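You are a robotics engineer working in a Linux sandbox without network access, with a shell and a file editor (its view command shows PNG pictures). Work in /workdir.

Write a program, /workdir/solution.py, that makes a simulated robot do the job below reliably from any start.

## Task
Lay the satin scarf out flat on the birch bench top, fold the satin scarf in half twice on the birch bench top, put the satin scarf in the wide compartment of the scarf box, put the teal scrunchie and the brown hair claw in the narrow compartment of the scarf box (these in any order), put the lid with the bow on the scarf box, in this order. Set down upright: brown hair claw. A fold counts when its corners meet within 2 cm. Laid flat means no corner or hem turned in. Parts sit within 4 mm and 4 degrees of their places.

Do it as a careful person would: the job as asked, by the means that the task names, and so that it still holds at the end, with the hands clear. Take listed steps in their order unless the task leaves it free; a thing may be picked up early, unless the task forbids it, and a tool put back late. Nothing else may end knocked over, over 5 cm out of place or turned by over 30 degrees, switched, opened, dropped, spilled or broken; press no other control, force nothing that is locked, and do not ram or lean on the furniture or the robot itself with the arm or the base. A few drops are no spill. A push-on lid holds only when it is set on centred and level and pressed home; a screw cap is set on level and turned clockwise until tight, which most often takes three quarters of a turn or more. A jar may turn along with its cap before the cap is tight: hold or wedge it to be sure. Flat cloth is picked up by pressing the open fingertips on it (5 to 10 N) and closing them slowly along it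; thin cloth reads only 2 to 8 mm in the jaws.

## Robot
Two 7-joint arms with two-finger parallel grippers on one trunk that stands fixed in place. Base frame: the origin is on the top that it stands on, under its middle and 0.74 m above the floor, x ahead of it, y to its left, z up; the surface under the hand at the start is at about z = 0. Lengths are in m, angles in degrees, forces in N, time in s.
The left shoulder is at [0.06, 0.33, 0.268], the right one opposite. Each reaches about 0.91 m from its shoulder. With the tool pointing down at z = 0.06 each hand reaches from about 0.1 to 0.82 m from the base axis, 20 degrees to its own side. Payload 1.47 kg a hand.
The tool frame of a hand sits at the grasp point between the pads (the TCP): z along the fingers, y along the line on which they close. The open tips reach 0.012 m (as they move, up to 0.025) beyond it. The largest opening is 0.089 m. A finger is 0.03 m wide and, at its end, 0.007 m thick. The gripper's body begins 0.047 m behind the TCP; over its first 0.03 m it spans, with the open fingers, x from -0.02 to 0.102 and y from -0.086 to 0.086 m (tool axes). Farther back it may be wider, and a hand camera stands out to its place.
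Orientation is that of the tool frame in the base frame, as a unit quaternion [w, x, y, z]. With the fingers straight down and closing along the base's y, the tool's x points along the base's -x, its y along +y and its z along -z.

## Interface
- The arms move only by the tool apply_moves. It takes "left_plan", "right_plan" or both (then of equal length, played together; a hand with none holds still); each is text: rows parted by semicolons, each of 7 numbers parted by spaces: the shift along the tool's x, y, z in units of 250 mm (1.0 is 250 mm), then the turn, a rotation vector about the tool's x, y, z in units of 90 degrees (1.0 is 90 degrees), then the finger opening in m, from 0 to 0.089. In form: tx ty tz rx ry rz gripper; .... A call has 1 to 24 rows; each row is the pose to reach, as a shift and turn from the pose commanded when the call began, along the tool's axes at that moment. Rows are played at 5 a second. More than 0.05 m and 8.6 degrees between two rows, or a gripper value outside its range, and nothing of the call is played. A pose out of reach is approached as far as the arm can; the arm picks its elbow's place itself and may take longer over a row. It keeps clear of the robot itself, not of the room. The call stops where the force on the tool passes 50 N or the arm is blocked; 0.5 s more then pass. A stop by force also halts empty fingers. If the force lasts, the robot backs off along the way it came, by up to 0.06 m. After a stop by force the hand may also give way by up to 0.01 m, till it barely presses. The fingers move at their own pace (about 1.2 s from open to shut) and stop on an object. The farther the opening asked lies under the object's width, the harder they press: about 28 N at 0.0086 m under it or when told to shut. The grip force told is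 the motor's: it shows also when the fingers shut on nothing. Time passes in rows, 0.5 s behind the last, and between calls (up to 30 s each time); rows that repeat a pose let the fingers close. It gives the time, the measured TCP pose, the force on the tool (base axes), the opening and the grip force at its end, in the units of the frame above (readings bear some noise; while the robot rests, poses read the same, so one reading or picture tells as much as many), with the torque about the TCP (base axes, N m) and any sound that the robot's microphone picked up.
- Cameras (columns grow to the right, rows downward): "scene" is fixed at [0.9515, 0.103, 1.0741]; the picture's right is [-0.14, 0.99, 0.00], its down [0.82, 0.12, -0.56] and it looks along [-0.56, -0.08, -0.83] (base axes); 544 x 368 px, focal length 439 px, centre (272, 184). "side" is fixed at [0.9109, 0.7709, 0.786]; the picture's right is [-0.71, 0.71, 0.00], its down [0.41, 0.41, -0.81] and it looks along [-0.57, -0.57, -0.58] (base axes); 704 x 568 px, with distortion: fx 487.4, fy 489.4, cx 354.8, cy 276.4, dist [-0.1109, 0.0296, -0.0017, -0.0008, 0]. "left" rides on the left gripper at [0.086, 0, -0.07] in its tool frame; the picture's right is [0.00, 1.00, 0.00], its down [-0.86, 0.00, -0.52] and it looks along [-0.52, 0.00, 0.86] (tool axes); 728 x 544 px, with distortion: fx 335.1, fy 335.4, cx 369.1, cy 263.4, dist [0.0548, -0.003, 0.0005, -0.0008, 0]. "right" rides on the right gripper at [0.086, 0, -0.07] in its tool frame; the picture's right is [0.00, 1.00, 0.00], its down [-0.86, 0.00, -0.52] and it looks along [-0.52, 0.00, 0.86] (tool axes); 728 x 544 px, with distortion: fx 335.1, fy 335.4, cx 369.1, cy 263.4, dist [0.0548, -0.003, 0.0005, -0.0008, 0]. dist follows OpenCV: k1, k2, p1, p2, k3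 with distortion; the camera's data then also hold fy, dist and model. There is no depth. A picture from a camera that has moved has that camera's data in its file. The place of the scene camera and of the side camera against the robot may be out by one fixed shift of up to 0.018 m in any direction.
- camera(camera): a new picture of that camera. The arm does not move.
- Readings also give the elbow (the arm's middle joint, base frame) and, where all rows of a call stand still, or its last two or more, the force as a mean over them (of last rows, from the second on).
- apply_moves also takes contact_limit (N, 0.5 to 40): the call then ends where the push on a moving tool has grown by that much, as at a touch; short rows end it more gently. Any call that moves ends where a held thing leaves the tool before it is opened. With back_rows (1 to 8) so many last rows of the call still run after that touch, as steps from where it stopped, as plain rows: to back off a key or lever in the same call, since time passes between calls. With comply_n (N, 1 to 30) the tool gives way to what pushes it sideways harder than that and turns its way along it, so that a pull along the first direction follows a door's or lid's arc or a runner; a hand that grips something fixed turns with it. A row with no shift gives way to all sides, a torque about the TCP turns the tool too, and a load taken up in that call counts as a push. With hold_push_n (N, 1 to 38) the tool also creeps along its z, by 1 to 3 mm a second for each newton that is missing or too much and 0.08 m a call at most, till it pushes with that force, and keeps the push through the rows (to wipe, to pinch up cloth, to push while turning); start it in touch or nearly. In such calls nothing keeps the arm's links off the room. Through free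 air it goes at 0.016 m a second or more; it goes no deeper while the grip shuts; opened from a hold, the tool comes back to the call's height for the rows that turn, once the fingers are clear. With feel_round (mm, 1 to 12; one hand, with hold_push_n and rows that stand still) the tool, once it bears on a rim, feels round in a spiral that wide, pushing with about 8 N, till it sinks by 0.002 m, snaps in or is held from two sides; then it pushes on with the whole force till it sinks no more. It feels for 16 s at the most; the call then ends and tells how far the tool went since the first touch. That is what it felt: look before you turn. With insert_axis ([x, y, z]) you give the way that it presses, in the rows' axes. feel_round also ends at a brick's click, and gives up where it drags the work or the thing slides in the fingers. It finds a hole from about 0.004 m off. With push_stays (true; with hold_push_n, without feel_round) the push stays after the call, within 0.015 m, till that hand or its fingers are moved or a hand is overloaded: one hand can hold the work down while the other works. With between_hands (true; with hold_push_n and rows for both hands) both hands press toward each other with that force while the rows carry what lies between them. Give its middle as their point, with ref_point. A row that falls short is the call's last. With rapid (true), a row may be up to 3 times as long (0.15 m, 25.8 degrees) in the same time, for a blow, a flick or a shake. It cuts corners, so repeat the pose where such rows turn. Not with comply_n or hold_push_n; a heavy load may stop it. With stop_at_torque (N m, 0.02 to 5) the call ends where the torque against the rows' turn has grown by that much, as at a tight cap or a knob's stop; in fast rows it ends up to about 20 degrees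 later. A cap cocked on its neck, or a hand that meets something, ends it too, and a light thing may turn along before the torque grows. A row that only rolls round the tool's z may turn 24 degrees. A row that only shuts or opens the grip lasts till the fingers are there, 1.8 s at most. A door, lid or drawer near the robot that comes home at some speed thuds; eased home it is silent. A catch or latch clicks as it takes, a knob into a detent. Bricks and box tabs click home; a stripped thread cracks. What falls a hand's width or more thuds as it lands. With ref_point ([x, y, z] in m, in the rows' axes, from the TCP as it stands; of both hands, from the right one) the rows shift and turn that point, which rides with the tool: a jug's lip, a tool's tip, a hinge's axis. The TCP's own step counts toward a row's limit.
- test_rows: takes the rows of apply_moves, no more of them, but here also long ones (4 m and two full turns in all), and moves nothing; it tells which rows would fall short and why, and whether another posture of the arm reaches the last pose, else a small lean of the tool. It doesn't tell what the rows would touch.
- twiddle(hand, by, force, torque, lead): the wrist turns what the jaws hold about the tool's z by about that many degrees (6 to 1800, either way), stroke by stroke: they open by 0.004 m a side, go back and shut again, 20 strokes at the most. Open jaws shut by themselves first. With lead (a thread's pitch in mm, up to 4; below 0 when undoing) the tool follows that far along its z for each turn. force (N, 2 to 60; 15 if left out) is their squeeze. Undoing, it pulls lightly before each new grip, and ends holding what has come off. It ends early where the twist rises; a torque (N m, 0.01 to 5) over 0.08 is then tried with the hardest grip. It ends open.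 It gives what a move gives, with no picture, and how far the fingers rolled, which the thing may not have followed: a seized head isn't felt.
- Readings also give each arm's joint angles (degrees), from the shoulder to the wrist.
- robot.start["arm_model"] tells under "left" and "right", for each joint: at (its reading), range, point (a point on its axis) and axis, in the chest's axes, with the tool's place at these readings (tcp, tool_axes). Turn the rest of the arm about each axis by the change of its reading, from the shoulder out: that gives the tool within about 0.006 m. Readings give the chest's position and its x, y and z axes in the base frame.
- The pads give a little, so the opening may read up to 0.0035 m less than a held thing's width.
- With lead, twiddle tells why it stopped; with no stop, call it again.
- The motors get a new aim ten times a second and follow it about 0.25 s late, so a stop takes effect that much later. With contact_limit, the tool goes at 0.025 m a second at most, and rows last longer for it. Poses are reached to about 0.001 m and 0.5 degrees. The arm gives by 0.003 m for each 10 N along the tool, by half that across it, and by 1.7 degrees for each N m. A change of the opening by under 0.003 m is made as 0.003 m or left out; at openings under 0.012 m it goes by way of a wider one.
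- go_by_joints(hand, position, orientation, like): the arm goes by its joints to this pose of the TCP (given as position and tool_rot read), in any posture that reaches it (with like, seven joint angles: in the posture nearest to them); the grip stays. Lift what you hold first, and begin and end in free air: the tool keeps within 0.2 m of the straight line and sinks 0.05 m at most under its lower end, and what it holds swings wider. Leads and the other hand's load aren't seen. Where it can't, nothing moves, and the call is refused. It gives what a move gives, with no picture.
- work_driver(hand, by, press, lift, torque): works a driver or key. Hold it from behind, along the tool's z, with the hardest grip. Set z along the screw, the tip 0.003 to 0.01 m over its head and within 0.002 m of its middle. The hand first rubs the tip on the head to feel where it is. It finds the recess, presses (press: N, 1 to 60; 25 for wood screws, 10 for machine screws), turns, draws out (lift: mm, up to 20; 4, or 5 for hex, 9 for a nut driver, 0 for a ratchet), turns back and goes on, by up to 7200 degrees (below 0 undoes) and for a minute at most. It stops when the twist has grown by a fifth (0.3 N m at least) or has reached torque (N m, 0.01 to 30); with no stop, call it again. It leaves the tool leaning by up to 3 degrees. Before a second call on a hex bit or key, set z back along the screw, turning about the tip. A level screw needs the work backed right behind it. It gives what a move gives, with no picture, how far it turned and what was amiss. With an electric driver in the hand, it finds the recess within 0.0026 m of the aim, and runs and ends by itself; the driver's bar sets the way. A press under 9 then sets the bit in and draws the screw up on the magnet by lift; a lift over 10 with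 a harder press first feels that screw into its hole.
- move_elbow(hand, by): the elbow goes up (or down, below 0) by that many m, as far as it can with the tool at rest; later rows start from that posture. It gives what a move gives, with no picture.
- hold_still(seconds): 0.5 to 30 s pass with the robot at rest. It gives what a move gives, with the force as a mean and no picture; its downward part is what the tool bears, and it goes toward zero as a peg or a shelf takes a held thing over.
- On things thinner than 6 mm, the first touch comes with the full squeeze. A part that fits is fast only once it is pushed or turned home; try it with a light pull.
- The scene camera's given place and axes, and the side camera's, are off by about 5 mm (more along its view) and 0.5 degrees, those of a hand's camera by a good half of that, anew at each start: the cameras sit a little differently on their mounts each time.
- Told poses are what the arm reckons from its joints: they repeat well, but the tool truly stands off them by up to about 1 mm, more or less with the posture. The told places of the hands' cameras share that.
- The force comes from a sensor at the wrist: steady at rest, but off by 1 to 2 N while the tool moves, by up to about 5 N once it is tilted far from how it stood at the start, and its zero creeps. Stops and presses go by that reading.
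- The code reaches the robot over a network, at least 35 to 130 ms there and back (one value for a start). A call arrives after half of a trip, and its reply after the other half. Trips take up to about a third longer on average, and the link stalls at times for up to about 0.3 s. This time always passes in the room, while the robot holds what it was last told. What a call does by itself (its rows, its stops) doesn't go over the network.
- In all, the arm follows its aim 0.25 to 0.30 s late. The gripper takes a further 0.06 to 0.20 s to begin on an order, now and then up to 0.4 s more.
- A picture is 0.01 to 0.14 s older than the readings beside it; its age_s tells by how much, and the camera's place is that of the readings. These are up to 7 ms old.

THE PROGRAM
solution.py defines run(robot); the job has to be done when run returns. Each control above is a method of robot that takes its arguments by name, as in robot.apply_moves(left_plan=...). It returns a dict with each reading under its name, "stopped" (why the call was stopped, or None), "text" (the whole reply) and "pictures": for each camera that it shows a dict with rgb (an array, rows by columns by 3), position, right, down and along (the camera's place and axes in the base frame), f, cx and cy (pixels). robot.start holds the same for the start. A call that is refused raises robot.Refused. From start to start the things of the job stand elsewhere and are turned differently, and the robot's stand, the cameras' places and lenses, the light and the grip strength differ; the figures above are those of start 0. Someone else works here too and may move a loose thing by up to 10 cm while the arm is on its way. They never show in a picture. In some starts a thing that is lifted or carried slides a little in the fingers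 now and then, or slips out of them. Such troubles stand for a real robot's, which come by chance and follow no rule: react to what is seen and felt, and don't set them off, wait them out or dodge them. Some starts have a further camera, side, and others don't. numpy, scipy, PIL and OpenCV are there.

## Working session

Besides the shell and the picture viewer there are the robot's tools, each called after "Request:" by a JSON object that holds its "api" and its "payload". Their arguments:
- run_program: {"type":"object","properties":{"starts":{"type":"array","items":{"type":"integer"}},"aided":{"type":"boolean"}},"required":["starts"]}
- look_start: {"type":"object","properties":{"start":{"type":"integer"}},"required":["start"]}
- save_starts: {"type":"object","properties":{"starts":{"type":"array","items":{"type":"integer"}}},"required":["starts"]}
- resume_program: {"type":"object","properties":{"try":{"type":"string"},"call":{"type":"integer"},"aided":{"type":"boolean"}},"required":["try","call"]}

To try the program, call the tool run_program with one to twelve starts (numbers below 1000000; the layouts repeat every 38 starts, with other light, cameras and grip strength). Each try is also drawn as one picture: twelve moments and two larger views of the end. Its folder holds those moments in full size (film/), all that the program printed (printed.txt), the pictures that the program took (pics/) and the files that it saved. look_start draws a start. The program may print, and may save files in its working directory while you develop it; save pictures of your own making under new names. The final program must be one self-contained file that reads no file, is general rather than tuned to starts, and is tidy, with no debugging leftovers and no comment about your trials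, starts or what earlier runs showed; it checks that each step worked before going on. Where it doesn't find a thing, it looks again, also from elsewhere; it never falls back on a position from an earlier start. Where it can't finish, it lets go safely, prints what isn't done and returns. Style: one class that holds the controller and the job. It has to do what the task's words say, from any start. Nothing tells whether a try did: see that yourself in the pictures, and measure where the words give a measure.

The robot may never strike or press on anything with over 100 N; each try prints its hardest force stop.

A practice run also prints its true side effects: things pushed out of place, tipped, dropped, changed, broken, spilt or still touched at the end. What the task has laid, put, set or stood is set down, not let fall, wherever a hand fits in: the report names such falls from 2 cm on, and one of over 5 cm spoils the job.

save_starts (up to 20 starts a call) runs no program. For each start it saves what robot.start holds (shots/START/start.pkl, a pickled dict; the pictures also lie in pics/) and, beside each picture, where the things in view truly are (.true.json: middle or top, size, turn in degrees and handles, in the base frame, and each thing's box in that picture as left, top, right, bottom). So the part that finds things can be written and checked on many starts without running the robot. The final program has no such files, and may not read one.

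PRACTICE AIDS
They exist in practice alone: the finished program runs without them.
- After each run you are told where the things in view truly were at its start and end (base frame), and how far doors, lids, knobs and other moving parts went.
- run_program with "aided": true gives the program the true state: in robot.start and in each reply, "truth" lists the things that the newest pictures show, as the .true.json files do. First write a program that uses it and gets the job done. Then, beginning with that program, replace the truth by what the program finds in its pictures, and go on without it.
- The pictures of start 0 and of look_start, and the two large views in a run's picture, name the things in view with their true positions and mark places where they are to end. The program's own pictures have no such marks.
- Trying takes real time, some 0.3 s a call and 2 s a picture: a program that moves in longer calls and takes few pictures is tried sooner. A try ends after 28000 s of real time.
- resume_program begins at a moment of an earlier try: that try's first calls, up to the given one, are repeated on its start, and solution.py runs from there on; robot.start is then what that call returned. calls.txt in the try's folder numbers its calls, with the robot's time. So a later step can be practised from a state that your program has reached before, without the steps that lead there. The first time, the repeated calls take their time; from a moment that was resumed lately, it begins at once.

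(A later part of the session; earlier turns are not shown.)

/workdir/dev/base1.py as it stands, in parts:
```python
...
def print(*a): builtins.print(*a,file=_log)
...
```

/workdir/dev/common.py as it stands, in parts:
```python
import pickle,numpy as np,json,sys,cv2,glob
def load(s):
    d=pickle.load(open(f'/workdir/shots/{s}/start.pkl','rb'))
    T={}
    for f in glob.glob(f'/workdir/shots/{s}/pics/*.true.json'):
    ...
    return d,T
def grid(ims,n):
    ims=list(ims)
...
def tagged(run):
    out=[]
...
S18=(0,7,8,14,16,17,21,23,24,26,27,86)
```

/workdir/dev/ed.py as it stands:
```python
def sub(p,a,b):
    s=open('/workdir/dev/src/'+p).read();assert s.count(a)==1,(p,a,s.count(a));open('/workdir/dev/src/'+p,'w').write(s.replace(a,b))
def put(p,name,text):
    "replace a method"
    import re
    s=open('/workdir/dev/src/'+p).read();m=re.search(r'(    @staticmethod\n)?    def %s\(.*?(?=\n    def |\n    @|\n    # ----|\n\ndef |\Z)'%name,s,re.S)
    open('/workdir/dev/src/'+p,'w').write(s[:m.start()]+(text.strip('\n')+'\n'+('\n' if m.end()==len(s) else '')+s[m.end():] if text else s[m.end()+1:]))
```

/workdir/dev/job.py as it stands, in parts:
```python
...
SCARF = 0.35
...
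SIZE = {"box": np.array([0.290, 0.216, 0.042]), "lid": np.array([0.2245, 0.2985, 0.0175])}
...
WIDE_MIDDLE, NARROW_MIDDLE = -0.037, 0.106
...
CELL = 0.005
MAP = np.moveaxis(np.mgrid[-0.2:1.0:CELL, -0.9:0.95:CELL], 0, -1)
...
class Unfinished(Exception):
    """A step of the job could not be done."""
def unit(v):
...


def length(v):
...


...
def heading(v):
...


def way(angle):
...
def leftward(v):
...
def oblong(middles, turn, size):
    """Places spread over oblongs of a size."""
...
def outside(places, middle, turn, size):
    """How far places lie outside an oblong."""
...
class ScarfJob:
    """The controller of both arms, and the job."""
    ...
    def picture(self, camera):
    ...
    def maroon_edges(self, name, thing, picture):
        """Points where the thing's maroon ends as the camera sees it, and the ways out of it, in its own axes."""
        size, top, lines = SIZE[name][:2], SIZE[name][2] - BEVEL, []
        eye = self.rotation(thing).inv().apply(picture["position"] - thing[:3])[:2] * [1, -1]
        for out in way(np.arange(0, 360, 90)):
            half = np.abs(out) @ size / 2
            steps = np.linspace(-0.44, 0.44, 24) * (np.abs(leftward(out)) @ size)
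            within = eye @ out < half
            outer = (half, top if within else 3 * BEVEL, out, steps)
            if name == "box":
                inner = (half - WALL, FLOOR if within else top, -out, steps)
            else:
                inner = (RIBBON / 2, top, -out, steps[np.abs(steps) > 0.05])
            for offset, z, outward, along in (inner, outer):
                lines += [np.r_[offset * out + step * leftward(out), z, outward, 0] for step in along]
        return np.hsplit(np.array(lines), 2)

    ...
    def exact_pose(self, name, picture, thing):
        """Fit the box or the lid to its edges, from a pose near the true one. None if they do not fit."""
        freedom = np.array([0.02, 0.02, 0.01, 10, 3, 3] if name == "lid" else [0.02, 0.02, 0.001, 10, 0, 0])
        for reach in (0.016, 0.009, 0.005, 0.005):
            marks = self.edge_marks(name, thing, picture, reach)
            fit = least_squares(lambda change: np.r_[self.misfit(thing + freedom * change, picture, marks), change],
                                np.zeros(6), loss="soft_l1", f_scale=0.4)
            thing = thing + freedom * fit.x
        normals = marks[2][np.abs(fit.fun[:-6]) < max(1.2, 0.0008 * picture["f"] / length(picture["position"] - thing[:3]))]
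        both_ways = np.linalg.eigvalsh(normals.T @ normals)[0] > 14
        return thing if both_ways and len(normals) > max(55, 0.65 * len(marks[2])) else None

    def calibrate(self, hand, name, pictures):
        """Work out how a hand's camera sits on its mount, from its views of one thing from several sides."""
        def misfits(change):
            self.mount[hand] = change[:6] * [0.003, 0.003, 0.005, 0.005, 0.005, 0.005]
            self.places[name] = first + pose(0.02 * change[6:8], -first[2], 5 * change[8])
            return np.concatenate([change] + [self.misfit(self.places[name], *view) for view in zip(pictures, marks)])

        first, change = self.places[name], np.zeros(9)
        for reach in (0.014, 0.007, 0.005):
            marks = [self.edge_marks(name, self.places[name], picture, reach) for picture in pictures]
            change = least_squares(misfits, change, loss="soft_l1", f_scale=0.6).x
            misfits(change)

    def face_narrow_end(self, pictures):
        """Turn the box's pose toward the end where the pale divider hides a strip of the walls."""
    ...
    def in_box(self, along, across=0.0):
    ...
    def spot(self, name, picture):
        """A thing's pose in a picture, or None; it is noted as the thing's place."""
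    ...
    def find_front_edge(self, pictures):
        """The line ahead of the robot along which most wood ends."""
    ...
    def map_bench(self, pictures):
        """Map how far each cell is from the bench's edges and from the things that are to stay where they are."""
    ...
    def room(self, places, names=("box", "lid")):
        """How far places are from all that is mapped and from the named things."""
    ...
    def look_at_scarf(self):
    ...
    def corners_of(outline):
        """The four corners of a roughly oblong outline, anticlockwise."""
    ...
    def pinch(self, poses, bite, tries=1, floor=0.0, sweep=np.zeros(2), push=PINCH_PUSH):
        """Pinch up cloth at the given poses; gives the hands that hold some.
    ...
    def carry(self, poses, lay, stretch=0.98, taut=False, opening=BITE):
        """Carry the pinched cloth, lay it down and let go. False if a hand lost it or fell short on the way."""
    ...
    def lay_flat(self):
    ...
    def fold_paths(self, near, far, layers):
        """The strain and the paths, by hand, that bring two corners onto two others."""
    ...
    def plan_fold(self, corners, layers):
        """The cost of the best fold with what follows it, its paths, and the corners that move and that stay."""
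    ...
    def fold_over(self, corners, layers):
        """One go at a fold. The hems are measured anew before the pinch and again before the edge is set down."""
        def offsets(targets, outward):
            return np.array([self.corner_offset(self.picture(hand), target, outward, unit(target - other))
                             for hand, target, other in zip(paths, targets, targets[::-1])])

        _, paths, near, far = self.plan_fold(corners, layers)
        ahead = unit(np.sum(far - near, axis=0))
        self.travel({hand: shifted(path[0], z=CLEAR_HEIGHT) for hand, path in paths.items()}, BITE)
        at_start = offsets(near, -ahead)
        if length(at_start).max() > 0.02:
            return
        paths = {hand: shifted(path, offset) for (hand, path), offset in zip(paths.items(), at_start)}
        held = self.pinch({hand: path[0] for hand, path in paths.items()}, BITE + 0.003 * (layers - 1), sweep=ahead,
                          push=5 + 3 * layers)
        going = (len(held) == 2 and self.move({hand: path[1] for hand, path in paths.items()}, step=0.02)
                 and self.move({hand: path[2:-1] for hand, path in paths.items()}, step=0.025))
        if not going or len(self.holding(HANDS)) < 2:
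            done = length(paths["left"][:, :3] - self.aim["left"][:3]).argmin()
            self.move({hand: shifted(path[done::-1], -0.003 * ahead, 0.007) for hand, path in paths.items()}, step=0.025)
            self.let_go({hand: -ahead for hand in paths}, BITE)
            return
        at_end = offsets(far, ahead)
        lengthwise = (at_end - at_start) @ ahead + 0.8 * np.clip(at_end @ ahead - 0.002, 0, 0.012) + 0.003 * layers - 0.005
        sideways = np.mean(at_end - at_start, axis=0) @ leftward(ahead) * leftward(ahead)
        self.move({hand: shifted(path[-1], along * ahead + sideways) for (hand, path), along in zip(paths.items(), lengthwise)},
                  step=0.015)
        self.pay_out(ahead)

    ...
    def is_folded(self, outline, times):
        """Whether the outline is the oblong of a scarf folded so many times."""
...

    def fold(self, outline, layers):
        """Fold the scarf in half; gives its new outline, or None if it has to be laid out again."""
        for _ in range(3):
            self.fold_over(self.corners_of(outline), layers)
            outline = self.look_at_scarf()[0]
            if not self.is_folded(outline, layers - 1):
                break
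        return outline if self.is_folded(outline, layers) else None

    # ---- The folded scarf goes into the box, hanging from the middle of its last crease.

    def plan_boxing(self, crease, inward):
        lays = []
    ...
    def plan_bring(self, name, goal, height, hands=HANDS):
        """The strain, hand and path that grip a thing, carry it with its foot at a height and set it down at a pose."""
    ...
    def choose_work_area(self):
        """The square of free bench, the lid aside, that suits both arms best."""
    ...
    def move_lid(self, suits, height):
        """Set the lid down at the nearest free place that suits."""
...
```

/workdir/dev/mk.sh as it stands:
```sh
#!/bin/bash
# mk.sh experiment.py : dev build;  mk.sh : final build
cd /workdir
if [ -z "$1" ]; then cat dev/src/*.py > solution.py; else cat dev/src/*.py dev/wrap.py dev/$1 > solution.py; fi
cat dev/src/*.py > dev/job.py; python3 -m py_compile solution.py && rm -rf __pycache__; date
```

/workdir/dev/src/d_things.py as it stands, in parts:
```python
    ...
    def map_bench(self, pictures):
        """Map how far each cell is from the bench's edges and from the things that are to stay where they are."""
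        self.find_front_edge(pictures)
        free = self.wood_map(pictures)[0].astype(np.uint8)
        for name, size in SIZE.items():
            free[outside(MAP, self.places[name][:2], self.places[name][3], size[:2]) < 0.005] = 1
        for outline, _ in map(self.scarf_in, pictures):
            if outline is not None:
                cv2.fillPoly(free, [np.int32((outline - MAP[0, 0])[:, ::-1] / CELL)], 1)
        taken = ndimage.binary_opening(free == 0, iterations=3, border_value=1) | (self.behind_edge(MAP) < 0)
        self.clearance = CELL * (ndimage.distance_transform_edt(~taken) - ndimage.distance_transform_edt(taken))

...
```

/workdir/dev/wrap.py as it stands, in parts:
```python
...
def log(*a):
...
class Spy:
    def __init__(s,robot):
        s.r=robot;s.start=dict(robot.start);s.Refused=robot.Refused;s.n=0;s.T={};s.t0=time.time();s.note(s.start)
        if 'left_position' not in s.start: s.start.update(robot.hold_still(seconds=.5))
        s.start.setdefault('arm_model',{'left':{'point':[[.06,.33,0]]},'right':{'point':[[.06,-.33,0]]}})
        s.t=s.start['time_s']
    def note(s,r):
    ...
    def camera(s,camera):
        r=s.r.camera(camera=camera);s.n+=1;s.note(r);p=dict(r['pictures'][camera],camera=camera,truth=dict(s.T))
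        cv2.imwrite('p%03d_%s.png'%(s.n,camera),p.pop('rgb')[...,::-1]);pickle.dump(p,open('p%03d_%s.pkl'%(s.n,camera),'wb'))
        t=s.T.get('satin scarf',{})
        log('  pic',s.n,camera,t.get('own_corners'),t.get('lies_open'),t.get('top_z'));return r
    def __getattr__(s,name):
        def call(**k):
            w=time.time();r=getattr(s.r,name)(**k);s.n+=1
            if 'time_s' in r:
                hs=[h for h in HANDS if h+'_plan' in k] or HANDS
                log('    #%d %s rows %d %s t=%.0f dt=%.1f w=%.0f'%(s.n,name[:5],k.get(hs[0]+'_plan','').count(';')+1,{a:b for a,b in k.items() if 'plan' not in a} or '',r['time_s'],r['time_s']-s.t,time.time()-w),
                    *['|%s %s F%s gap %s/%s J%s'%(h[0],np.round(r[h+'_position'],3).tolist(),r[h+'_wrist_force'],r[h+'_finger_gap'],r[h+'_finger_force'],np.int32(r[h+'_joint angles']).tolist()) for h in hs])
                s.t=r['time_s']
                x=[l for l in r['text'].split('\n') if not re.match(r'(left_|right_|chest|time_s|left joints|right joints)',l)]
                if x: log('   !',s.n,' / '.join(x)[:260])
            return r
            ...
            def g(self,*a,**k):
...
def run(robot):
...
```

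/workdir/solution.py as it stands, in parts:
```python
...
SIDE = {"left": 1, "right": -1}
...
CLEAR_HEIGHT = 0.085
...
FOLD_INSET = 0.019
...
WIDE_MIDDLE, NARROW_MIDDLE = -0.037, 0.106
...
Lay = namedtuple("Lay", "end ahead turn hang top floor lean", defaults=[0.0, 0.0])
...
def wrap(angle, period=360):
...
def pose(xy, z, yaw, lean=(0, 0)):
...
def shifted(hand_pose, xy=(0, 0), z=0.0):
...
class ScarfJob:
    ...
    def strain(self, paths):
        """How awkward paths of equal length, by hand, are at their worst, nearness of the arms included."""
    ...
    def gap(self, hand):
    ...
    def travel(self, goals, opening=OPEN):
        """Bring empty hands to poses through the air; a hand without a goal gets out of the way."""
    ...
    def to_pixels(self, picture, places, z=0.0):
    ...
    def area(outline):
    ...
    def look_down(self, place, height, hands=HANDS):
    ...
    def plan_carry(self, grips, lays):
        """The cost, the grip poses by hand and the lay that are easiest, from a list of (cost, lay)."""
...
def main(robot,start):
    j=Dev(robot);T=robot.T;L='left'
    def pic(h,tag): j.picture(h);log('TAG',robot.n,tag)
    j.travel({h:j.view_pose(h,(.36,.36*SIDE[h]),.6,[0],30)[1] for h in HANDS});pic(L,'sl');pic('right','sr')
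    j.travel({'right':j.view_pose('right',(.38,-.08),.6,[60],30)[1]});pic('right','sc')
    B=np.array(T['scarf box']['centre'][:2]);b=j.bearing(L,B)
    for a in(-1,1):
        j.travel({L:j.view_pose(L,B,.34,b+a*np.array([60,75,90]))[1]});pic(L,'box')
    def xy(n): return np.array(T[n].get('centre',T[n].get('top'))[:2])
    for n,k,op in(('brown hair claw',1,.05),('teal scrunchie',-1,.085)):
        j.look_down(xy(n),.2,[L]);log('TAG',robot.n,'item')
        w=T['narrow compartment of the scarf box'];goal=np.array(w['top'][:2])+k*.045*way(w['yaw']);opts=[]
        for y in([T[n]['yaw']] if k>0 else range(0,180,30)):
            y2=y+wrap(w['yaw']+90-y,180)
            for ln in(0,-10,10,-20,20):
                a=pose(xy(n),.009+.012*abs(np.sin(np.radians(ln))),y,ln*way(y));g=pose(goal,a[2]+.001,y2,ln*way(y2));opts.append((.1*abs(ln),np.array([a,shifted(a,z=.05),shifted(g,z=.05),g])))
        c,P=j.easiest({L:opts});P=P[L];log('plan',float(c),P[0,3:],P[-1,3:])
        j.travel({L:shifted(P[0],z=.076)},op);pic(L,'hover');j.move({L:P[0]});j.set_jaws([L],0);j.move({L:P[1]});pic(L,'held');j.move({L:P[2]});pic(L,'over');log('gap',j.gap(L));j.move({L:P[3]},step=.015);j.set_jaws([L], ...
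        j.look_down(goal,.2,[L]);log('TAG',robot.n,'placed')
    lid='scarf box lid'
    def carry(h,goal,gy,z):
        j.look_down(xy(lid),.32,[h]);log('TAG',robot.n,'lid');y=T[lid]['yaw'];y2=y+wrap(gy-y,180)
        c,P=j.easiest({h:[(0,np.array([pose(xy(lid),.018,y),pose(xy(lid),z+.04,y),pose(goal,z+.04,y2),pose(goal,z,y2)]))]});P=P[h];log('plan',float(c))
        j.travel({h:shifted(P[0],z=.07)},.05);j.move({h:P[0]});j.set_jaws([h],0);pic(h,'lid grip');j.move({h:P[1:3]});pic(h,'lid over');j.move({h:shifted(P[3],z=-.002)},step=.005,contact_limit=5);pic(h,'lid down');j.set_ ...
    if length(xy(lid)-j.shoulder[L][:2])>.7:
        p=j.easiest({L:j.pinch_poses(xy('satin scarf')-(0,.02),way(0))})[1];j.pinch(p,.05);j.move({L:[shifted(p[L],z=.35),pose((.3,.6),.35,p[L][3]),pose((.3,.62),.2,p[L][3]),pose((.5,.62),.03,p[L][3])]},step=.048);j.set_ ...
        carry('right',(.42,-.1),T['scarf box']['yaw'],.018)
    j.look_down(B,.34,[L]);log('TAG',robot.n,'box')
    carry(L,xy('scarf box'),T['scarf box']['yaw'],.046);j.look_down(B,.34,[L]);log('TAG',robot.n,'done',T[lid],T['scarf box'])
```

```bash
cd /workdir/dev; python3 - <<'E'
from ed import *
sub('d_things.py','np.linspace(-0.44, 0.44, 24)','np.linspace(-0.44, 0.44, 36)')
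s=open('src/d_things.py').read();a=s.index('        normals = marks[2][');b=s.index('    def calibrate')
s=s[:a]+'''        fitting = np.abs(fit.fun[:-6]) < max(1.2, 0.0008 * picture["f"] / length(picture["position"] - thing[:3]))
        points, _, normals = (part[fitting] for part in marks)
        inner = outside(points[:, :2], 0, 0, SIZE[name][:2]) < -0.002
        enough = fitting.sum() > max(65, 0.65 * len(fitting)) and inner.sum() > 25
        return thing if enough and np.linalg.eigvalsh(normals.T @ normals)[0] > 15 else None

'''+s[b:];open('src/d_things.py','w').write(s)
open('src/g_fold.py','a').write('''    def lift_into_box(self, outline, inward):
        corners = self.corners_of(outline)
        sides = np.roll(corners, -1, axis=0) - corners
        edge = np.argmax(leftward(sides) @ inward)
        inward = leftward(unit(sides[edge]))
        _, poses, lay = self.plan_boxing(corners[edge] + sides[edge] / 2, inward)
        if self.pinch(poses, 0.028, floor=0.001, sweep=inward, push=10):
            self.carry(poses, lay, opening=0.016)

    def box_scarf(self):
        outline = self.fold(self.fold(self.lay_flat(), 1), 2)
        for _ in range(3):
            self.lift_into_box(outline, self.fold_way)
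            outline = self.look_at_scarf()[0]
            if outside(outline, self.in_box(WIDE_MIDDLE), self.places["box"][3], (0.21, 0.21)).max() < 0.008:
                return
            if not self.is_folded(outline, 2):
                break
        raise Unfinished("the scarf does not lie folded in the wide compartment")

''')
put('g_fold.py','fold','''
    def fold(self, outline, layers):
        """Fold the scarf in half; gives its new outline."""
        for _ in range(3):
            self.fold_over(self.corners_of(outline), layers)
            outline = self.look_at_scarf()[0]
            if self.is_folded(outline, layers):
                return outline
            if not self.is_folded(outline, layers - 1):
                break
        raise Unfinished("the corners of a fold do not meet")
''')
sub('g_fold.py','''        ahead = unit(np.sum(far - near, axis=0))
        self.travel''','''        ahead = self.fold_way = unit(np.sum(far - near, axis=0))
        self.travel''')
E
./mk.sh e11.py; cat > t12.py <<'E'
from common import *
from job import *
import time
ims=[]
for s in S18:
    class R: start,T=load(s%38)
    j=ScarfJob(R);P=[p for t,p in tagged('018_start%d'%s)][:5];j.find_front_edge(P)
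    for n in('box','lid','claw','scrunchie'):
        for p in P:
            if n not in j.places:j.spot(n,p)
    j.face_narrow_end(P);j.map_bench(P);j.choose_work_area();t0=time.time()
    C=j.work_place+.2475*way(j.work_turn+np.arange(45,360,90));c,paths,near,far=j.plan_fold(C,1);t1=time.time()
    c1=j.fold_paths(near,far,1)[0];c2,_,n2,f2=j.plan_fold(np.vstack([(near+far)/2,far[::-1]]),2)
    got=[]
    def bring(n,g,h): got.append((g,j.plan_bring(n,g,h)[:2]));return 0,0
    j.bring=bring;j.set_down=lambda *a:0;lid=j.places['lid']
    try:j.move_lid(lambda f:outside(f,j.work_place,j.work_turn,(SCARF,SCARF)).min(-1)>.06,.08)
    except Unfinished as e:print(e)
    print(s,j.work_place.round(2),j.work_turn,'room %.3f'%j.room(oblong(j.work_place,j.work_turn,(.35,.35)),['box']).min(),'fold %.1f = %.1f (%d) + %.1f (%d; %.1f)'%(c,c1,heading(far[0]-near[0]),c2,heading(f2[0]-n2[0]),j.fold_paths(n2,f2,2)[0]),[(g[[0,1,3]].round(2).tolist(),round(float(b[0]),1),b[1]) for g,b in got],'%.1f %.1f s'%(t1-t0,time.time()-t1))
    im=cv2.cvtColor(np.uint8(np.clip(j.clearance*600+120*(j.clearance>0),0,255)),cv2.COLOR_GRAY2BGR)
    for m,t,sz,col in((j.work_place,j.work_turn,(.35,.35),(200,200,0)),(lid[:2],lid[3],SIZE['lid'][:2],(0,0,255)),(j.places['lid'][:2],j.places['lid'][3],SIZE['lid'][:2],(255,0,255)),(j.places['box'][:2],j.places['box'][3],SIZE['box'][:2],(0,150,0))):
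        cv2.polylines(im,[np.int32((oblong(m,t,sz)[[0,6,48,42]]-MAP[0,0])[:,::-1]/CELL)],True,col,2)
    ims.append(im[::-1,::-1])
cv2.imwrite('m.png',grid(ims,4))
E
python3 t12.py
```

```text
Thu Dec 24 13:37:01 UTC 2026
0 [ 0.42 -0.16] 0 room 0.053 fold 23.8 = 1.6 (90) + 2.1 (0; 2.0) [([0.48, -0.56, 0.0], 0.3, 'right')] 0.5 0.4 s
7 [ 0.42 -0.16] 0 room 0.051 fold 3.7 = 1.6 (90) + 2.1 (0; 2.0) [([0.46, -0.56, 0.0], 0.2, 'right')] 0.5 0.4 s
8 [ 0.4  -0.18] -15 room 0.049 fold 35.9 = 0.6 (74) + 13.3 (-15; 4.3) [([0.46, -0.62, 0.0], 0.2, 'right')] 0.6 0.4 s
14 [ 0.37 -0.06] -30 room -0.006 fold 10.9 = 0.9 (60) + 4.6 (-29; 4.5) [([0.46, 0.58, 90.0], 0.7, 'left')] 0.5 0.4 s
16 [ 0.4  -0.17] 0 room 0.053 fold 11.5 = 2.2 (90) + 2.4 (0; 2.3) [([0.48, -0.52, 90.0], 0.5, 'right')] 0.5 0.4 s
17 [ 0.35 -0.05] 30 room 0.012 fold 39.2 = 0.8 (29) + 11.3 (120; 4.2) [([0.46, 0.54, 90.0], 0.5, 'left')] 0.5 0.4 s
21 [0.4 0. ] -45 room 0.050 fold 6.9 = 2.8 (45) + 4.0 (135; 4.0) [([0.46, 0.6, 90.0], 0.7, 'left')] 0.5 0.4 s
23 [0.32 0.04] -45 room 0.041 fold 11.4 = 4.9 (45) + 3.9 (-45; 3.8) [([0.5, 0.58, 135.0], 1.4, 'left')] 0.5 0.3 s
24 [0.36 0.09] -45 room 0.048 fold 9.7 = 5.8 (45) + 3.9 (-45; 3.8) [([0.46, 0.68, 90.0], 0.8, 'left')] 0.5 0.4 s
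26 [0.41 0.01] -45 room 0.051 fold 7.9 = 3.1 (45) + 4.1 (135; 4.1) [([0.32, 0.44, 135.0], 0.9, 'left')] 0.5 0.4 s
27 [ 0.41 -0.07] 0 room 0.053 fold 5.4 = 3.3 (90) + 2.1 (0; 2.0) [([0.48, -0.46, 0.0], 0.2, 'right')] 0.5 0.4 s
86 [ 0.41 -0.12] 0 room 0.049 fold 3.6 = 1.7 (90) + 1.9 (0; 1.8) [([0.48, -0.52, 0.0], 0.1, 'right')] 0.5 0.4 s
```

View /workdir/dev/m.png

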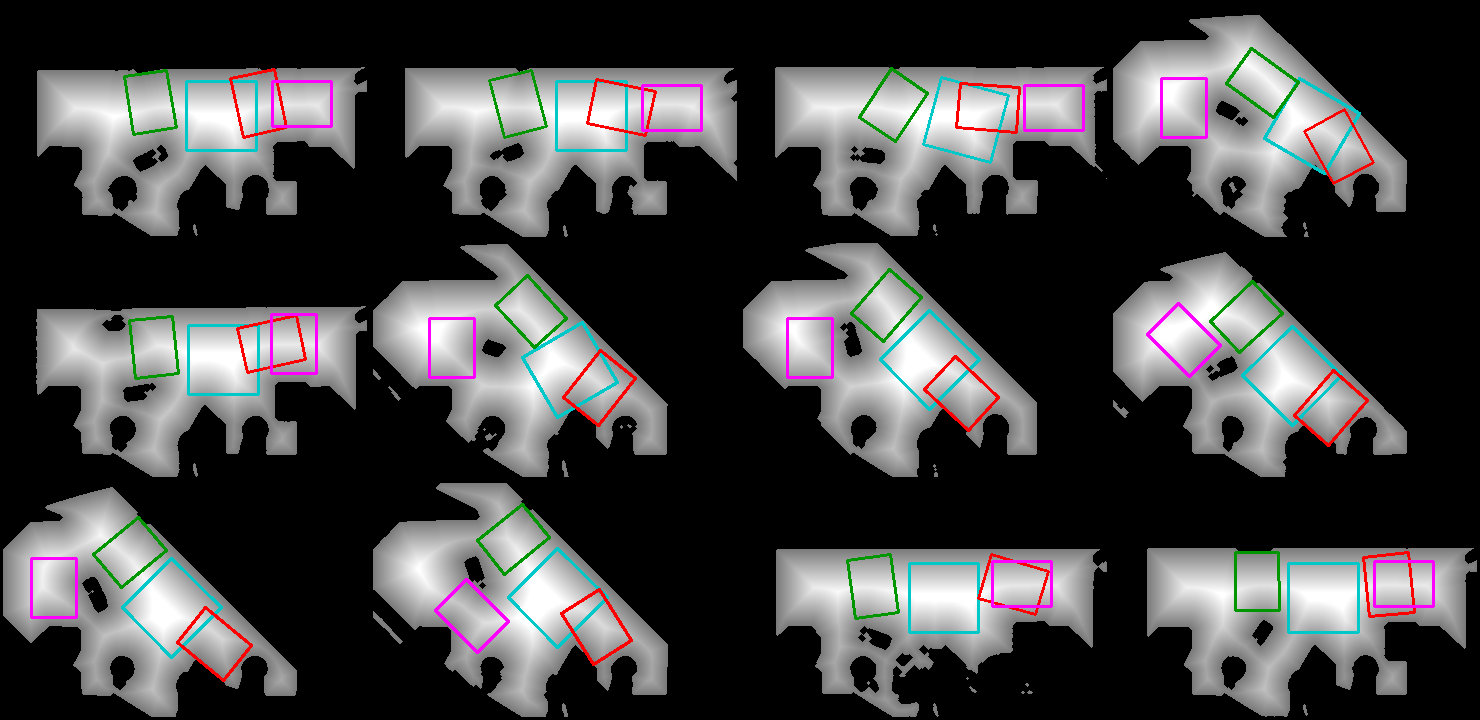

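```bash
cd /workdir/dev; python3 - <<'E'
from ed import *
sub('d_things.py','''        self.clearance = CELL''','''        for name in set(self.places) - set(SIZE):
            taken |= length(MAP - self.places[name][:2]) < 0.045
        self.clearance = CELL''')
E
cat > fake.py <<'E'
# kinematic stand-in with a crude renderer: catches exceptions before a real run
import sys,os,re,types
from common import *
from scipy.spatial.transform import Rotation as R
import importlib.util
s=int(sys.argv[1]);os.system('rm -rf /tmp/999_start%d'%s);os.makedirs('/tmp/999_start%d'%s);os.chdir('/tmp/999_start%d'%s)
sp=importlib.util.spec_from_file_location('sol','/workdir/solution.py');m=importlib.util.module_from_spec(sp);sys.dont_write_bytecode=True;sp.loader.exec_module(m)
d,T=load(s%38);way=m.way
def rect(c,yaw,a,b,z): return np.c_[m.oblong(np.array(c[:2]),yaw,(a,b))[[0,42,48,6]],[z]*4]
class F:
    Refused=type('Refused',(Exception,),{})
    def __init__(s): s.start=dict(d,truth=list(T.values()));s.st={k:v for k,v in d.items() if k!='pictures'};s.C=np.array(T['satin scarf']['corners'])[:,:2];s.held={};s.stage=0;s.j=m.ScarfJob(s);s.p0=None
    def tip(s,h): q=R.from_quat(s.st[h+'_tool_rot'],scalar_first=True);return s.st[h+'_position']+q.apply([0,0,.026]),m.heading(q.apply([0,1,0]))
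    def move_elbow(s,**k): return s.st
    hold_still=move_elbow
    def apply_moves(s,**k):
        st=dict(s.st,stopped=None,text='');old={h:s.tip(h) for h in m.HANDS};shut={}
        for h in m.HANDS:
            if h+'_plan' in k:
                rows=np.array([[float(x) for x in r.split()] for r in k[h+'_plan'].split(';')]);assert len(rows)<=24
                z=np.vstack([np.zeros(7),rows]);f=3 if k.get('rapid') else 1;rr=R.from_rotvec(z[:,3:6]*np.pi/2)
                a=np.linalg.norm(np.diff(z[:,:3],axis=0),axis=1).max()*.25;b=np.degrees((rr[:-1].inv()*rr[1:]).magnitude().max())
                assert a<=.05*f and b<=8.6*f,(a,b)
                q=R.from_quat(st[h+'_tool_rot'],scalar_first=True);st[h+'_position']=list(st[h+'_position']+q.apply(rows[-1,:3]*.25));st[h+'_tool_rot']=list((q*rr[-1]).as_quat(scalar_first=True))
                st[h+'_finger_gap']=rows[-1,6];n=len(rows);shut[h]=rows[-1,6]==0;st[h+'_elbow']=[.06,.33*m.SIDE[h],.56]
                J=list(st[h+'_joint angles']);sh=np.array([.06,.33*m.SIDE[h]])
                dy=np.degrees((q*rr[1:]*(q*rr[:-1]).inv()).as_rotvec()[:,2].sum())-(m.heading(np.array(st[h+'_position'][:2])-sh)-m.heading(np.array(s.st[h+'_position'][:2])-sh))
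                J[6]+=m.SIDE[h]*dy;st[h+'_joint angles']=J
        st['time_s']+=.2*n+.6;s.st=st;cloth=[h for h in s.held if s.held[h]=='cloth']
        for h in shut:
            p,y=s.tip(h)
            if not shut[h]: s.held.pop(h,0);continue
            if h not in s.held: s.held[h]=next((n for n in('scarf box lid','brown hair claw','teal scrunchie') if m.length(p[:2]-T[n]['centre'][:2])<.012),'cloth');s.p0=np.mean([s.tip(x)[0][:2] for x in shut],0)
            elif s.held[h]!='cloth': t=T[s.held[h]];t['centre']=list(t['centre']+p-old[h][0]);t['yaw']+=y-old[h][1]
            st[h+'_finger_gap']=.002 if s.held[h] in('cloth','teal scrunchie') else .024
        if cloth and not s.held:
            J=m.JOB[0];u=m.unit(np.mean([s.tip(x)[0][:2] for x in cloth],0)-s.p0);s.stage+=1
            if s.stage==1: s.C=rect(J.work_place,J.work_turn+2,.35,.35,0)[:,:2]
            elif s.stage<4: n=np.argsort(s.C@u)[:2];s.C[n]+=.177*u
            else: w=T['wide compartment of the scarf box'];s.C=rect(w['top'],w['yaw'],.175,.175,0)[:,:2]
        return st
    def camera(s,camera):
        p=dict(d['pictures'][camera])
        if camera in m.HANDS:
            q=R.from_quat(s.st[camera+'_tool_rot'],scalar_first=True);p.update(position=list(s.st[camera+'_position']+q.apply([.086,0,-.07])),right=list(q.apply([0,1,0])),down=list(q.apply([-.857,0,-.515])),along=list(q.apply([-.515,0,.857])),camera=camera)
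            im=np.full(p['rgb'].shape,128,np.uint8)
            def poly(P,c):
                P=np.vstack([np.linspace(a,b,30) for a,b in zip(P,np.roll(P,-1,0))]);cv2.fillPoly(im,[np.int32(np.clip(s.j.to_pixels(p,P[:,:2],P[:,2]),-3e4,3e4)*16)],c,cv2.LINE_8,4)
            def walls(t,a,b,z0,z1):
                A,B=rect(t['centre'],t['yaw'],a,b,z0),rect(t['centre'],t['yaw'],a,b,z1)
                for i in range(4): poly(np.array([A[i-1],A[i],B[i],B[i-1]]),(150,70,100))
            b=T['birch bench top']
            for c in m.oblong(np.array(b['top'][:2]),b['yaw'],np.array(b['size'])*6/7):
                if (np.r_[c,0]-p['position'])@p['along']>-.02: poly(rect(c,b['yaw'],b['size'][0]/7,b['size'][1]/7,0),(210,185,145))
            b=T['scarf box'];poly(rect(b['centre'],b['yaw'],.21,.284,.004),(230,228,225));walls(b,.216,.29,.003,.041);walls(b,.21,.284,.004,.041);walls(b,.213,.287,.004,.041)
            n=T['narrow compartment of the scarf box'];c=np.array(b['centre'][:2]);c=c+(n['top'][:2]-c)*.0695/.106
            for z in np.arange(.004,.037,.002):poly(rect(c,n['yaw'],.21,.002,z),(220,218,215))
            poly(np.c_[s.C,[.001]*4],(20,140,150));t=T['brown hair claw'];poly(rect(t['centre'],t['yaw'],.045,.022,t['centre'][2]),(140,85,30))
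            c=T['teal scrunchie']['centre'];poly(np.c_[c[:2]+.027*way(np.arange(0,360,30)),[c[2]]*12],(20,140,150))
            t=T['scarf box lid'];z=t['centre'][2]-.021;walls(t,.2245,.2985,z+.003,z+.0165);poly(rect(t['centre'],t['yaw'],.2245,.2985,z+.0165),(150,70,100))
            for a,b in((.2245,.023),(.023,.2985)):poly(rect(t['centre'],t['yaw'],a,b,z+.0165),(225,220,200))
            p['rgb']=im
        return {'pictures':{camera:p},'truth':list(T.values())}
m.run(F());os.system("grep -v '^    #' log.txt | cut -c1-200|grep -v -e '^  pic' -e '^>' -e '^<'")
E
cat > e12.py <<'E'

JOB=[]
def mm(v): return str(np.int32(np.round(np.array(v)*1e3)).tolist()).replace(',','')
class Dev(ScarfJob):
    cap=420;cloth=True
    def tc(s): return np.array(s.robot.T['satin scarf']['own_corners'])[:,:2]
    def errs(s): C=np.array(s.robot.T['satin scarf']['own_corners']);return np.sort([length(a-b) for a,b in itertools.combinations(C,2)])
    def snap(s,tag,u=None):
        u=s.u if u is None else u;C=s.tc()[s.I]-s.o;log('SNAP',tag,mm(C@u),mm(C@leftward(u)))
    def attempt(s,step,*a):
        if s.robot.t>s.cap and step.__name__=='box_scarf': log('STEP cap');return None
        r=super().attempt(step,*a)
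        if r or step.__name__ not in('release','travel'): log('STEP',step.__name__,*a[:1],r or 'ok','t=%.0f #%d'%(s.robot.t,s.robot.n))
        return r
    def steps(s): return [x for x in super().steps() if s.cloth or x[2]!=s.box_scarf]
    def choose_work_area(s):
        super().choose_work_area();log('WORK',mm(s.work_place),s.work_turn,mm(s.room(oblong(s.work_place,s.work_turn,(.35,.35)),['box']).min()),'narrow',mm(s.in_box(NARROW_MIDDLE)-s.robot.T['narrow compartment of the scarf box']['top'][:2]))
        pickle.dump({k:v for k,v in s.__dict__.items() if k not in('robot','state','aim','opening')},open('job.pkl','wb'))
    def lies_flat(s,o):
        log('flat?',round(s.area(o)/.1225,2));return super().lies_flat(o)
    def shake_out(s,o): log('SHAKE');return super().shake_out(o)
    def pinch(s,poses,*a,**k):
        r=super().pinch(poses,*a,**k)
        if len(r)<len(poses) or 'sweep' in k: log('HELD',*['%.1f'%(s.gap(h)*1e3) for h in poses])
        return r
    def fold_over(s,corners,layers):
        c,P,near,far=s.plan_fold(corners,layers);u=s.u=unit((far-near).sum(0));s.o=far.mean(0);C=s.tc();f=C@u>C.mean(0)@u;lf=C@leftward(u)>C.mean(0)@leftward(u)
        if layers==1: s.I=np.argsort(2*lf+f);s.tops=~f
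        else: s.I=np.argsort(2*f+(s.tops==f))
        log('FOLD',layers,'t=%.0f #%d'%(s.robot.t,s.robot.n),int(heading(u)),'%.1f/%.1f'%(s.strain(P),c),int(length(P['left'][-1,4:])));s.snap('flat');super().fold_over(corners,layers)
    def corner_offset(s,p,c,o,w):
        r=super().corner_offset(p,c,o,w);t=s.tc();t=t[length(t-c)<.04];tr=[((t-c)@a).max() if len(t) else 0 for a in(o,w)];log('OFF',mm([r@o,r@w]),mm([r@o-tr[0],r@w-tr[1]]));return r
    def pay_out(s,a):
        s.snap('92');super().pay_out(a)
    def is_folded(s,o,n):
        r=super().is_folded(o,n);c=s.corners_of(o)
        if n: log('ERR',n,r,mm(s.errs()[[1,5][n-1]]),mm(length(c-np.roll(c,1,0))),round(s.area(o)*2**n/.1225,2))
        return r
    def fold(s,o,n):
        try: return super().fold(o,n)
        finally:
            s.snap('free')
            if n==2 and s.errs()[5]<.06: s.look_down(s.tc().mean(0),.2);log('TAG',s.robot.n,'stack')
    def lift_into_box(s,outline,inward):
        corners=s.corners_of(outline);sides=np.roll(corners,-1,axis=0)-corners;edge=np.argmax(leftward(sides)@inward);u=leftward(unit(sides[edge]));M=corners[edge]+sides[edge]/2
        v=s.k%4;depth,bite,push=((.018,.028,10),(.011,.022,10),(.005,.03,10),(.018,.03,4))[v]
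        lays=[(.003*abs(wrap(heading(-a)-heading(u))),Lay(s.in_box(WIDE_MIDDLE)+(.086-depth-.008*(v==2))*a,a,wrap(heading(-a)-heading(u)),.16,.23,.007)) for a in way(s.places['box'][3]+np.arange(0,360,90))]
        c,poses,lay=s.plan_carry({'left':(M+depth*u,leftward(u) if v==2 else u)},lays);s.o=s.tc().mean(0);log('XFER',v,'#%d'%s.robot.n,round(float(c),1),int(lay.turn));s.snap('before',u)
        s.travel({'left':shifted(poses['left'],z=CLEAR_HEIGHT)},bite);off=ScarfJob.corner_offset(s,s.picture('left'),M+FOLD_INSET*leftward(u),-u,leftward(u))@u;log('OFF',mm(off))
        poses={'left':shifted(poses['left'],off*u)+pose((0,0),0,0,-8*u*(v==3))}
        if s.pinch(poses,bite,floor=.001+.002*(v==3),sweep=u*(v!=2),push=push): s.carry(poses,lay,opening=.016)
        s.look_down(s.in_box(WIDE_MIDDLE),.26,['left']);log('TAG',s.robot.n,'boxed');s.o=s.tc().mean(0);s.snap('boxed',-lay.ahead);log('ERR 3',mm(s.errs()[5]))
    def lid_is_on(s):
        r=super().lid_is_on();l=s.places['lid'];log('LID',r,mm(l[2]),round(length(l[4:]),1),s.robot.T['scarf box lid']['centre'][2]);return r
def main(robot,start):
    j=Dev(robot);JOB.append(j);j.k=start//38;j.cloth=start>=38;j.run()
E
cat > sm.sh <<'E'
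#!/bin/bash
for d in /workdir/runs/$1*; do echo -n "== $(basename $d)"; grep -E '^(SNAP|STEP|WORK|FOLD|OFF|XFER|LID|SHAKE|NOTE|flat\?|ERR|HELD|END|CRASH|\w+Error)|left the tool|blocked|other arm|out of reach|leant' $d/log.txt | grep -vE "${2:-^zzz}" | sed -E 's/flat\? ([0-9.]+).*/A\1/; s/ *! ([0-9]+).*leant.*/LEANT#\1/; s/ *! ([0-9]+).*stopped in row ([0-9]+) \((.).*left the tool.*/LOST\3#\1/; s/ *! ([0-9]+).*other arm.*/MEET#\1/; s/ *! ([0-9]+).*out of reach.*/REACH#\1/;  s/ *! ([0-9]+).*blocked.*/BLOCK#\1/; s/^(FOLD|XFER)/@\1/; s/^SNAP //; s/^OFF //; s/^STEP (survey|make_room|put_in_narrow \w+) ok.*/|/; s/^STEP/|/; s/0\.([0-9])/.\1/g' | tr '\n' ' ' | sed 's/@/\n /g; s/, /,/g; s/\] \[/][/g'; echo; done
E
sed -i "s/p=dict(r\['pictures'\]\[camera\],camera=camera,/p=dict(r['pictures'][camera],camera=camera,gap=s.last.get(camera+'_finger_gap'),/; s/^                s.t=r\['time_s'\]/                s.t=r['time_s'];s.last=r/; s/^        s.t=s.start\['time_s'\]/        s.t=s.start['time_s'];s.last=s.start/" wrap.py
./mk.sh e12.py; time python3 fake.py 41
```

```text
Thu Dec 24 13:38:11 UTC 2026
   ! 2 
   ! 4 
   ! 6 
   ! 8 
   ! 10 
   ! 12 
   ! 14 
   ! 16 
STEP survey ok t=14 #17
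WORK [410 -50] 0 60 narrow [0 0]
   ! 18 
STEP make_room ok t=15 #19
   ! 20 
flat? 0.25
   ! 22 
   ! 23 
   ! 24 
   ! 25 
   ! 26 
   ! 27 
   ! 28 
   ! 29 
   ! 30 
   ! 31 
   ! 32 
   ! 33 
   ! 34 
   ! 35 
   ! 36 
flat? 1.0
FOLD 1 t=48 #37 -88 0.0/2.4 22
SNAP flat [-291 -116 -266 -147] [-151 -162 28 -20]
   ! 38 
OFF [0 0] [0 0]
OFF [0 0] [0 0]
   ! 41 
   ! 42 
   ! 43 
   ! 44 
   ! 45 
   ! 46 
   ! 47 
   ! 48 
HELD 2.0 2.0
   ! 49 
   ! 50 
OFF [0 0] [0 0]
OFF [0 -1] [0 -1]
   ! 53 
SNAP 92 [-291 -116 -266 -147] [-151 -162 28 -20]
   ! 54 
   ! 55 
   ! 56 
ERR 1 True 146 [175 351 173 352] 0.99
SNAP free [-291 -116 -266 -147] [-151 -162 28 -20]
FOLD 2 t=71 #57 2 2.2/2.4 22
SNAP flat [-326 -338 -196 -148] [205 30 61 179]
   ! 58 
OFF [0 0] [0 0]
OFF [-1 0] [-1 0]
   ! 61 
   ! 62 
   ! 63 
   ! 64 
   ! 65 
   ! 66 
   ! 67 
   ! 68 
HELD 2.0 2.0
   ! 69 
   ! 70 
OFF [-2 -1] [-2 -1]
OFF [-2 1] [-2 1]
   ! 73 
SNAP 92 [-326 -338 -196 -148] [205 30 61 179]
   ! 74 
   ! 75 
   ! 76 
ERR 2 True 242 [174 173 175 175] 0.97
SNAP free [-326 -338 -196 -148] [205 30 61 179]
XFER 1 #77 0.1 -1
SNAP before [-74 -86 56 104] [86 -89 -57 61]
   ! 78 
OFF 0
   ! 80 
   ! 81 
   ! 82 
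   ! 83 
   ! 84 
   ! 85 
   ! 86 
   ! 87 
HELD 2.0
   ! 88 
   ! 89 
   ! 90 
   ! 91 
TAG 92 boxed
SNAP boxed [-77 -83 58 102] [83 -92 -56 64]
ERR 3 242
   ! 93 
STEP box_scarf ok t=116 #94
   ! 95 
   ! 97 
   ! 99 
   ! 101 
   ! 102 
   ! 103 
   ! 104 
   ! 105 
   ! 106 
   ! 107 
   ! 108 
   ! 109 
   ! 111 
   ! 113 
STEP put_in_narrow claw ok t=142 #114
   ! 115 
   ! 117 
   ! 119 
   ! 121 
   ! 122 
   ! 123 
CRASH Traceback (most recent call last):
  File "/workdir/solution.py", line 1322, in run
    try: main(spy,start)
         ~~~~^^^^^^^^^^^
  File "/workdir/solution.py", line 1380, in main
    j=Dev(robot);JOB.append(j);j.k=start//38;j.cloth=start>=38;j.run()
                                                               ~~~~~^^
  File "/workdir/solution.py", line 1268, in run
    trouble = self.attempt(*step)
  File "/workdir/solution.py", line 1336, in attempt
    r=super().attempt(step,*a)
  File "/workdir/solution.py", line 1251, in attempt
    step(*arguments)
    ~~~~^^^^^^^^^^^^
  File "/workdir/solution.py", line 1150, in put_in_narrow
    hand, end = self.bring(name, goal, SIZE["box"][2] + 0.012)
                ~~~~~~~~~~^^^^^^^^^^^^^^^^^^^^^^^^^^^^^^^^^^^^
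  File "/workdir/solution.py", line 1125, in bring
    carried = self.grips(hand, name) and self.move({hand: path[1:-1]})
                                         ~~~~~~~~~^^^^^^^^^^^^^^^^^^^^
  File "/workdir/solution.py", line 283, in move
    return self.play(rows, openings, **options)
           ~~~~~~~~~^^^^^^^^^^^^^^^^^^^^^^^^^^^
  File "/workdir/solution.py", line 262, in play
    self.state = self.robot.apply_moves(**plans, **options)
                 ~~~~~~~~~~~~~~~~~~~~~~^^^^^^^^^^^^^^^^^^^^
  File "/workdir/solution.py", line 1301, in call
    w=time.time();r=getattr(s.r,name)(**k);s.n+=1
                    ~~~~~~~~~~~~~~~~~^^^^^
  File "/workdir/dev/fake.py", line 34, in apply_moves
    elif s.held[h]!='cloth': t=T[s.held[h]];t['centre']=list(t['centre']+p-old[h][0]);t['yaw']+=y-old[h][1]
                                                                                      ~^^^^^^^
KeyError: 'yaw'

END t=152 wall=7
crash
real	0m7.114s
user	0m6.935s
sys	0m0.380s
```

```bash
cd /workdir/dev; sed -i "s/t\['yaw'\]+=y-old\[h\]\[1\]/t['yaw']=t.get('yaw',0)+y-old[h][1]/; s/-e '^>' -e '^<'/-e '^>' -e '^<' -e '^   !' -e ^SNAP -e ^OFF -e ^TAG -e ^HELD | tr '\\\\n' ' '; echo/" fake.py; wc -l src/*; for s in 41 14 23 78 0; do python3 fake.py $s; done
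```

```text
  135 src/a_head.py
  203 src/b_arm.py
   97 src/c_see.py
  223 src/d_things.py
   76 src/e_scarf.py
  229 src/f_cloth.py
  128 src/g_fold.py
  189 src/h_job.py
 1280 total
STEP survey ok t=14 #17 WORK [410 -50] 0 60 narrow [0 0] STEP make_room ok t=15 #19 flat? 0.25 flat? 1.0 FOLD 1 t=48 #37 -88 0.0/2.4 22 ERR 1 True 146 [175 351 173 352] 0.99 FOLD 2 t=71 #57 2 2.2/2.4 22 ERR 2 True 242 [174 173 175 175] 0.97 XFER 1 #77 0.1 -1 ERR 3 242 STEP box_scarf ok t=116 #94 STEP put_in_narrow claw ok t=142 #114 STEP put_in_narrow scrunchie ok t=168 #136 LID False 0 0.1 0.021 LID True 25 0.1 0.046 STEP put_lid_on ok t=208 #167 END t=209 wall=7 
Done: the folded scarf, the scrunchie and the hair claw are in the box, and the lid is on.
STEP survey ok t=16 #17 WORK [320 -90] -45 42 narrow [0 0] STEP make_room ok t=36 #31 STEP put_in_narrow claw ok t=64 #53 STEP put_in_narrow scrunchie ok t=86 #75 LID False -1 0.0 0.019 LID True 26 0.2 0.046 STEP put_lid_on ok t=127 #107 END t=128 wall=4 
Done: the folded scarf, the scrunchie and the hair claw are in the box, and the lid is on.
STEP survey ok t=15 #17 WORK [330 40] -45 27 narrow [-1 0] STEP make_room ok t=37 #32 STEP put_in_narrow claw ok t=65 #54 STEP put_in_narrow scrunchie ok t=91 #76 LID False -1 0.1 0.02 LID True 26 0.2 0.046 STEP put_lid_on ok t=135 #107 END t=136 wall=4 
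Done: the folded scarf, the scrunchie and the hair claw are in the box, and the lid is on.
STEP survey ok t=15 #17 WORK [410 -40] 0 55 narrow [1 0] STEP make_room ok t=30 #31 flat? 0.2 flat? 1.0 FOLD 1 t=65 #49 -88 0.0/2.5 22 ERR 1 True 126 [175 351 176 351] 0.99 FOLD 2 t=88 #69 1 2.0/2.3 22 ERR 2 True 256 [174 173 173 175] 0.97 XFER 2 #89 0.0 -2 ERR 3 256 STEP box_scarf ok t=134 #106 STEP put_in_narrow claw ok t=157 #126 STEP put_in_narrow scrunchie ok t=180 #146 LID False -1 0.1 0.02 LID True 26 0.0 0.046 STEP put_lid_on ok t=218 #177 END t=220 wall=8 
Done: the folded scarf, the scrunchie and the hair claw are in the box, and the lid is on.
STEP survey ok t=14 #17 WORK [410 -160] 0 54 narrow [1 -1] STEP make_room ok t=29 #31 STEP put_in_narrow claw ok t=50 #49 STEP put_in_narrow scrunchie ok t=73 #69 LID False -1 0.1 0.02 LID True 26 0.0 0.046 STEP put_lid_on ok t=102 #91 END t=105 wall=5 
Done: the folded scarf, the scrunchie and the hair claw are in the box, and the lid is on.
```

```bash
cd /workdir/dev; sed -i "s/if s.robot.t>s.cap and step.__name__=='box_scarf':/if (s.robot.t>s.cap and step.__name__=='box_scarf') or s.robot.t>(s.cap+250 if s.cloth else 230):/" e12.py; ./mk.sh e12.py
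```

```text
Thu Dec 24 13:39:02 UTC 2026
```

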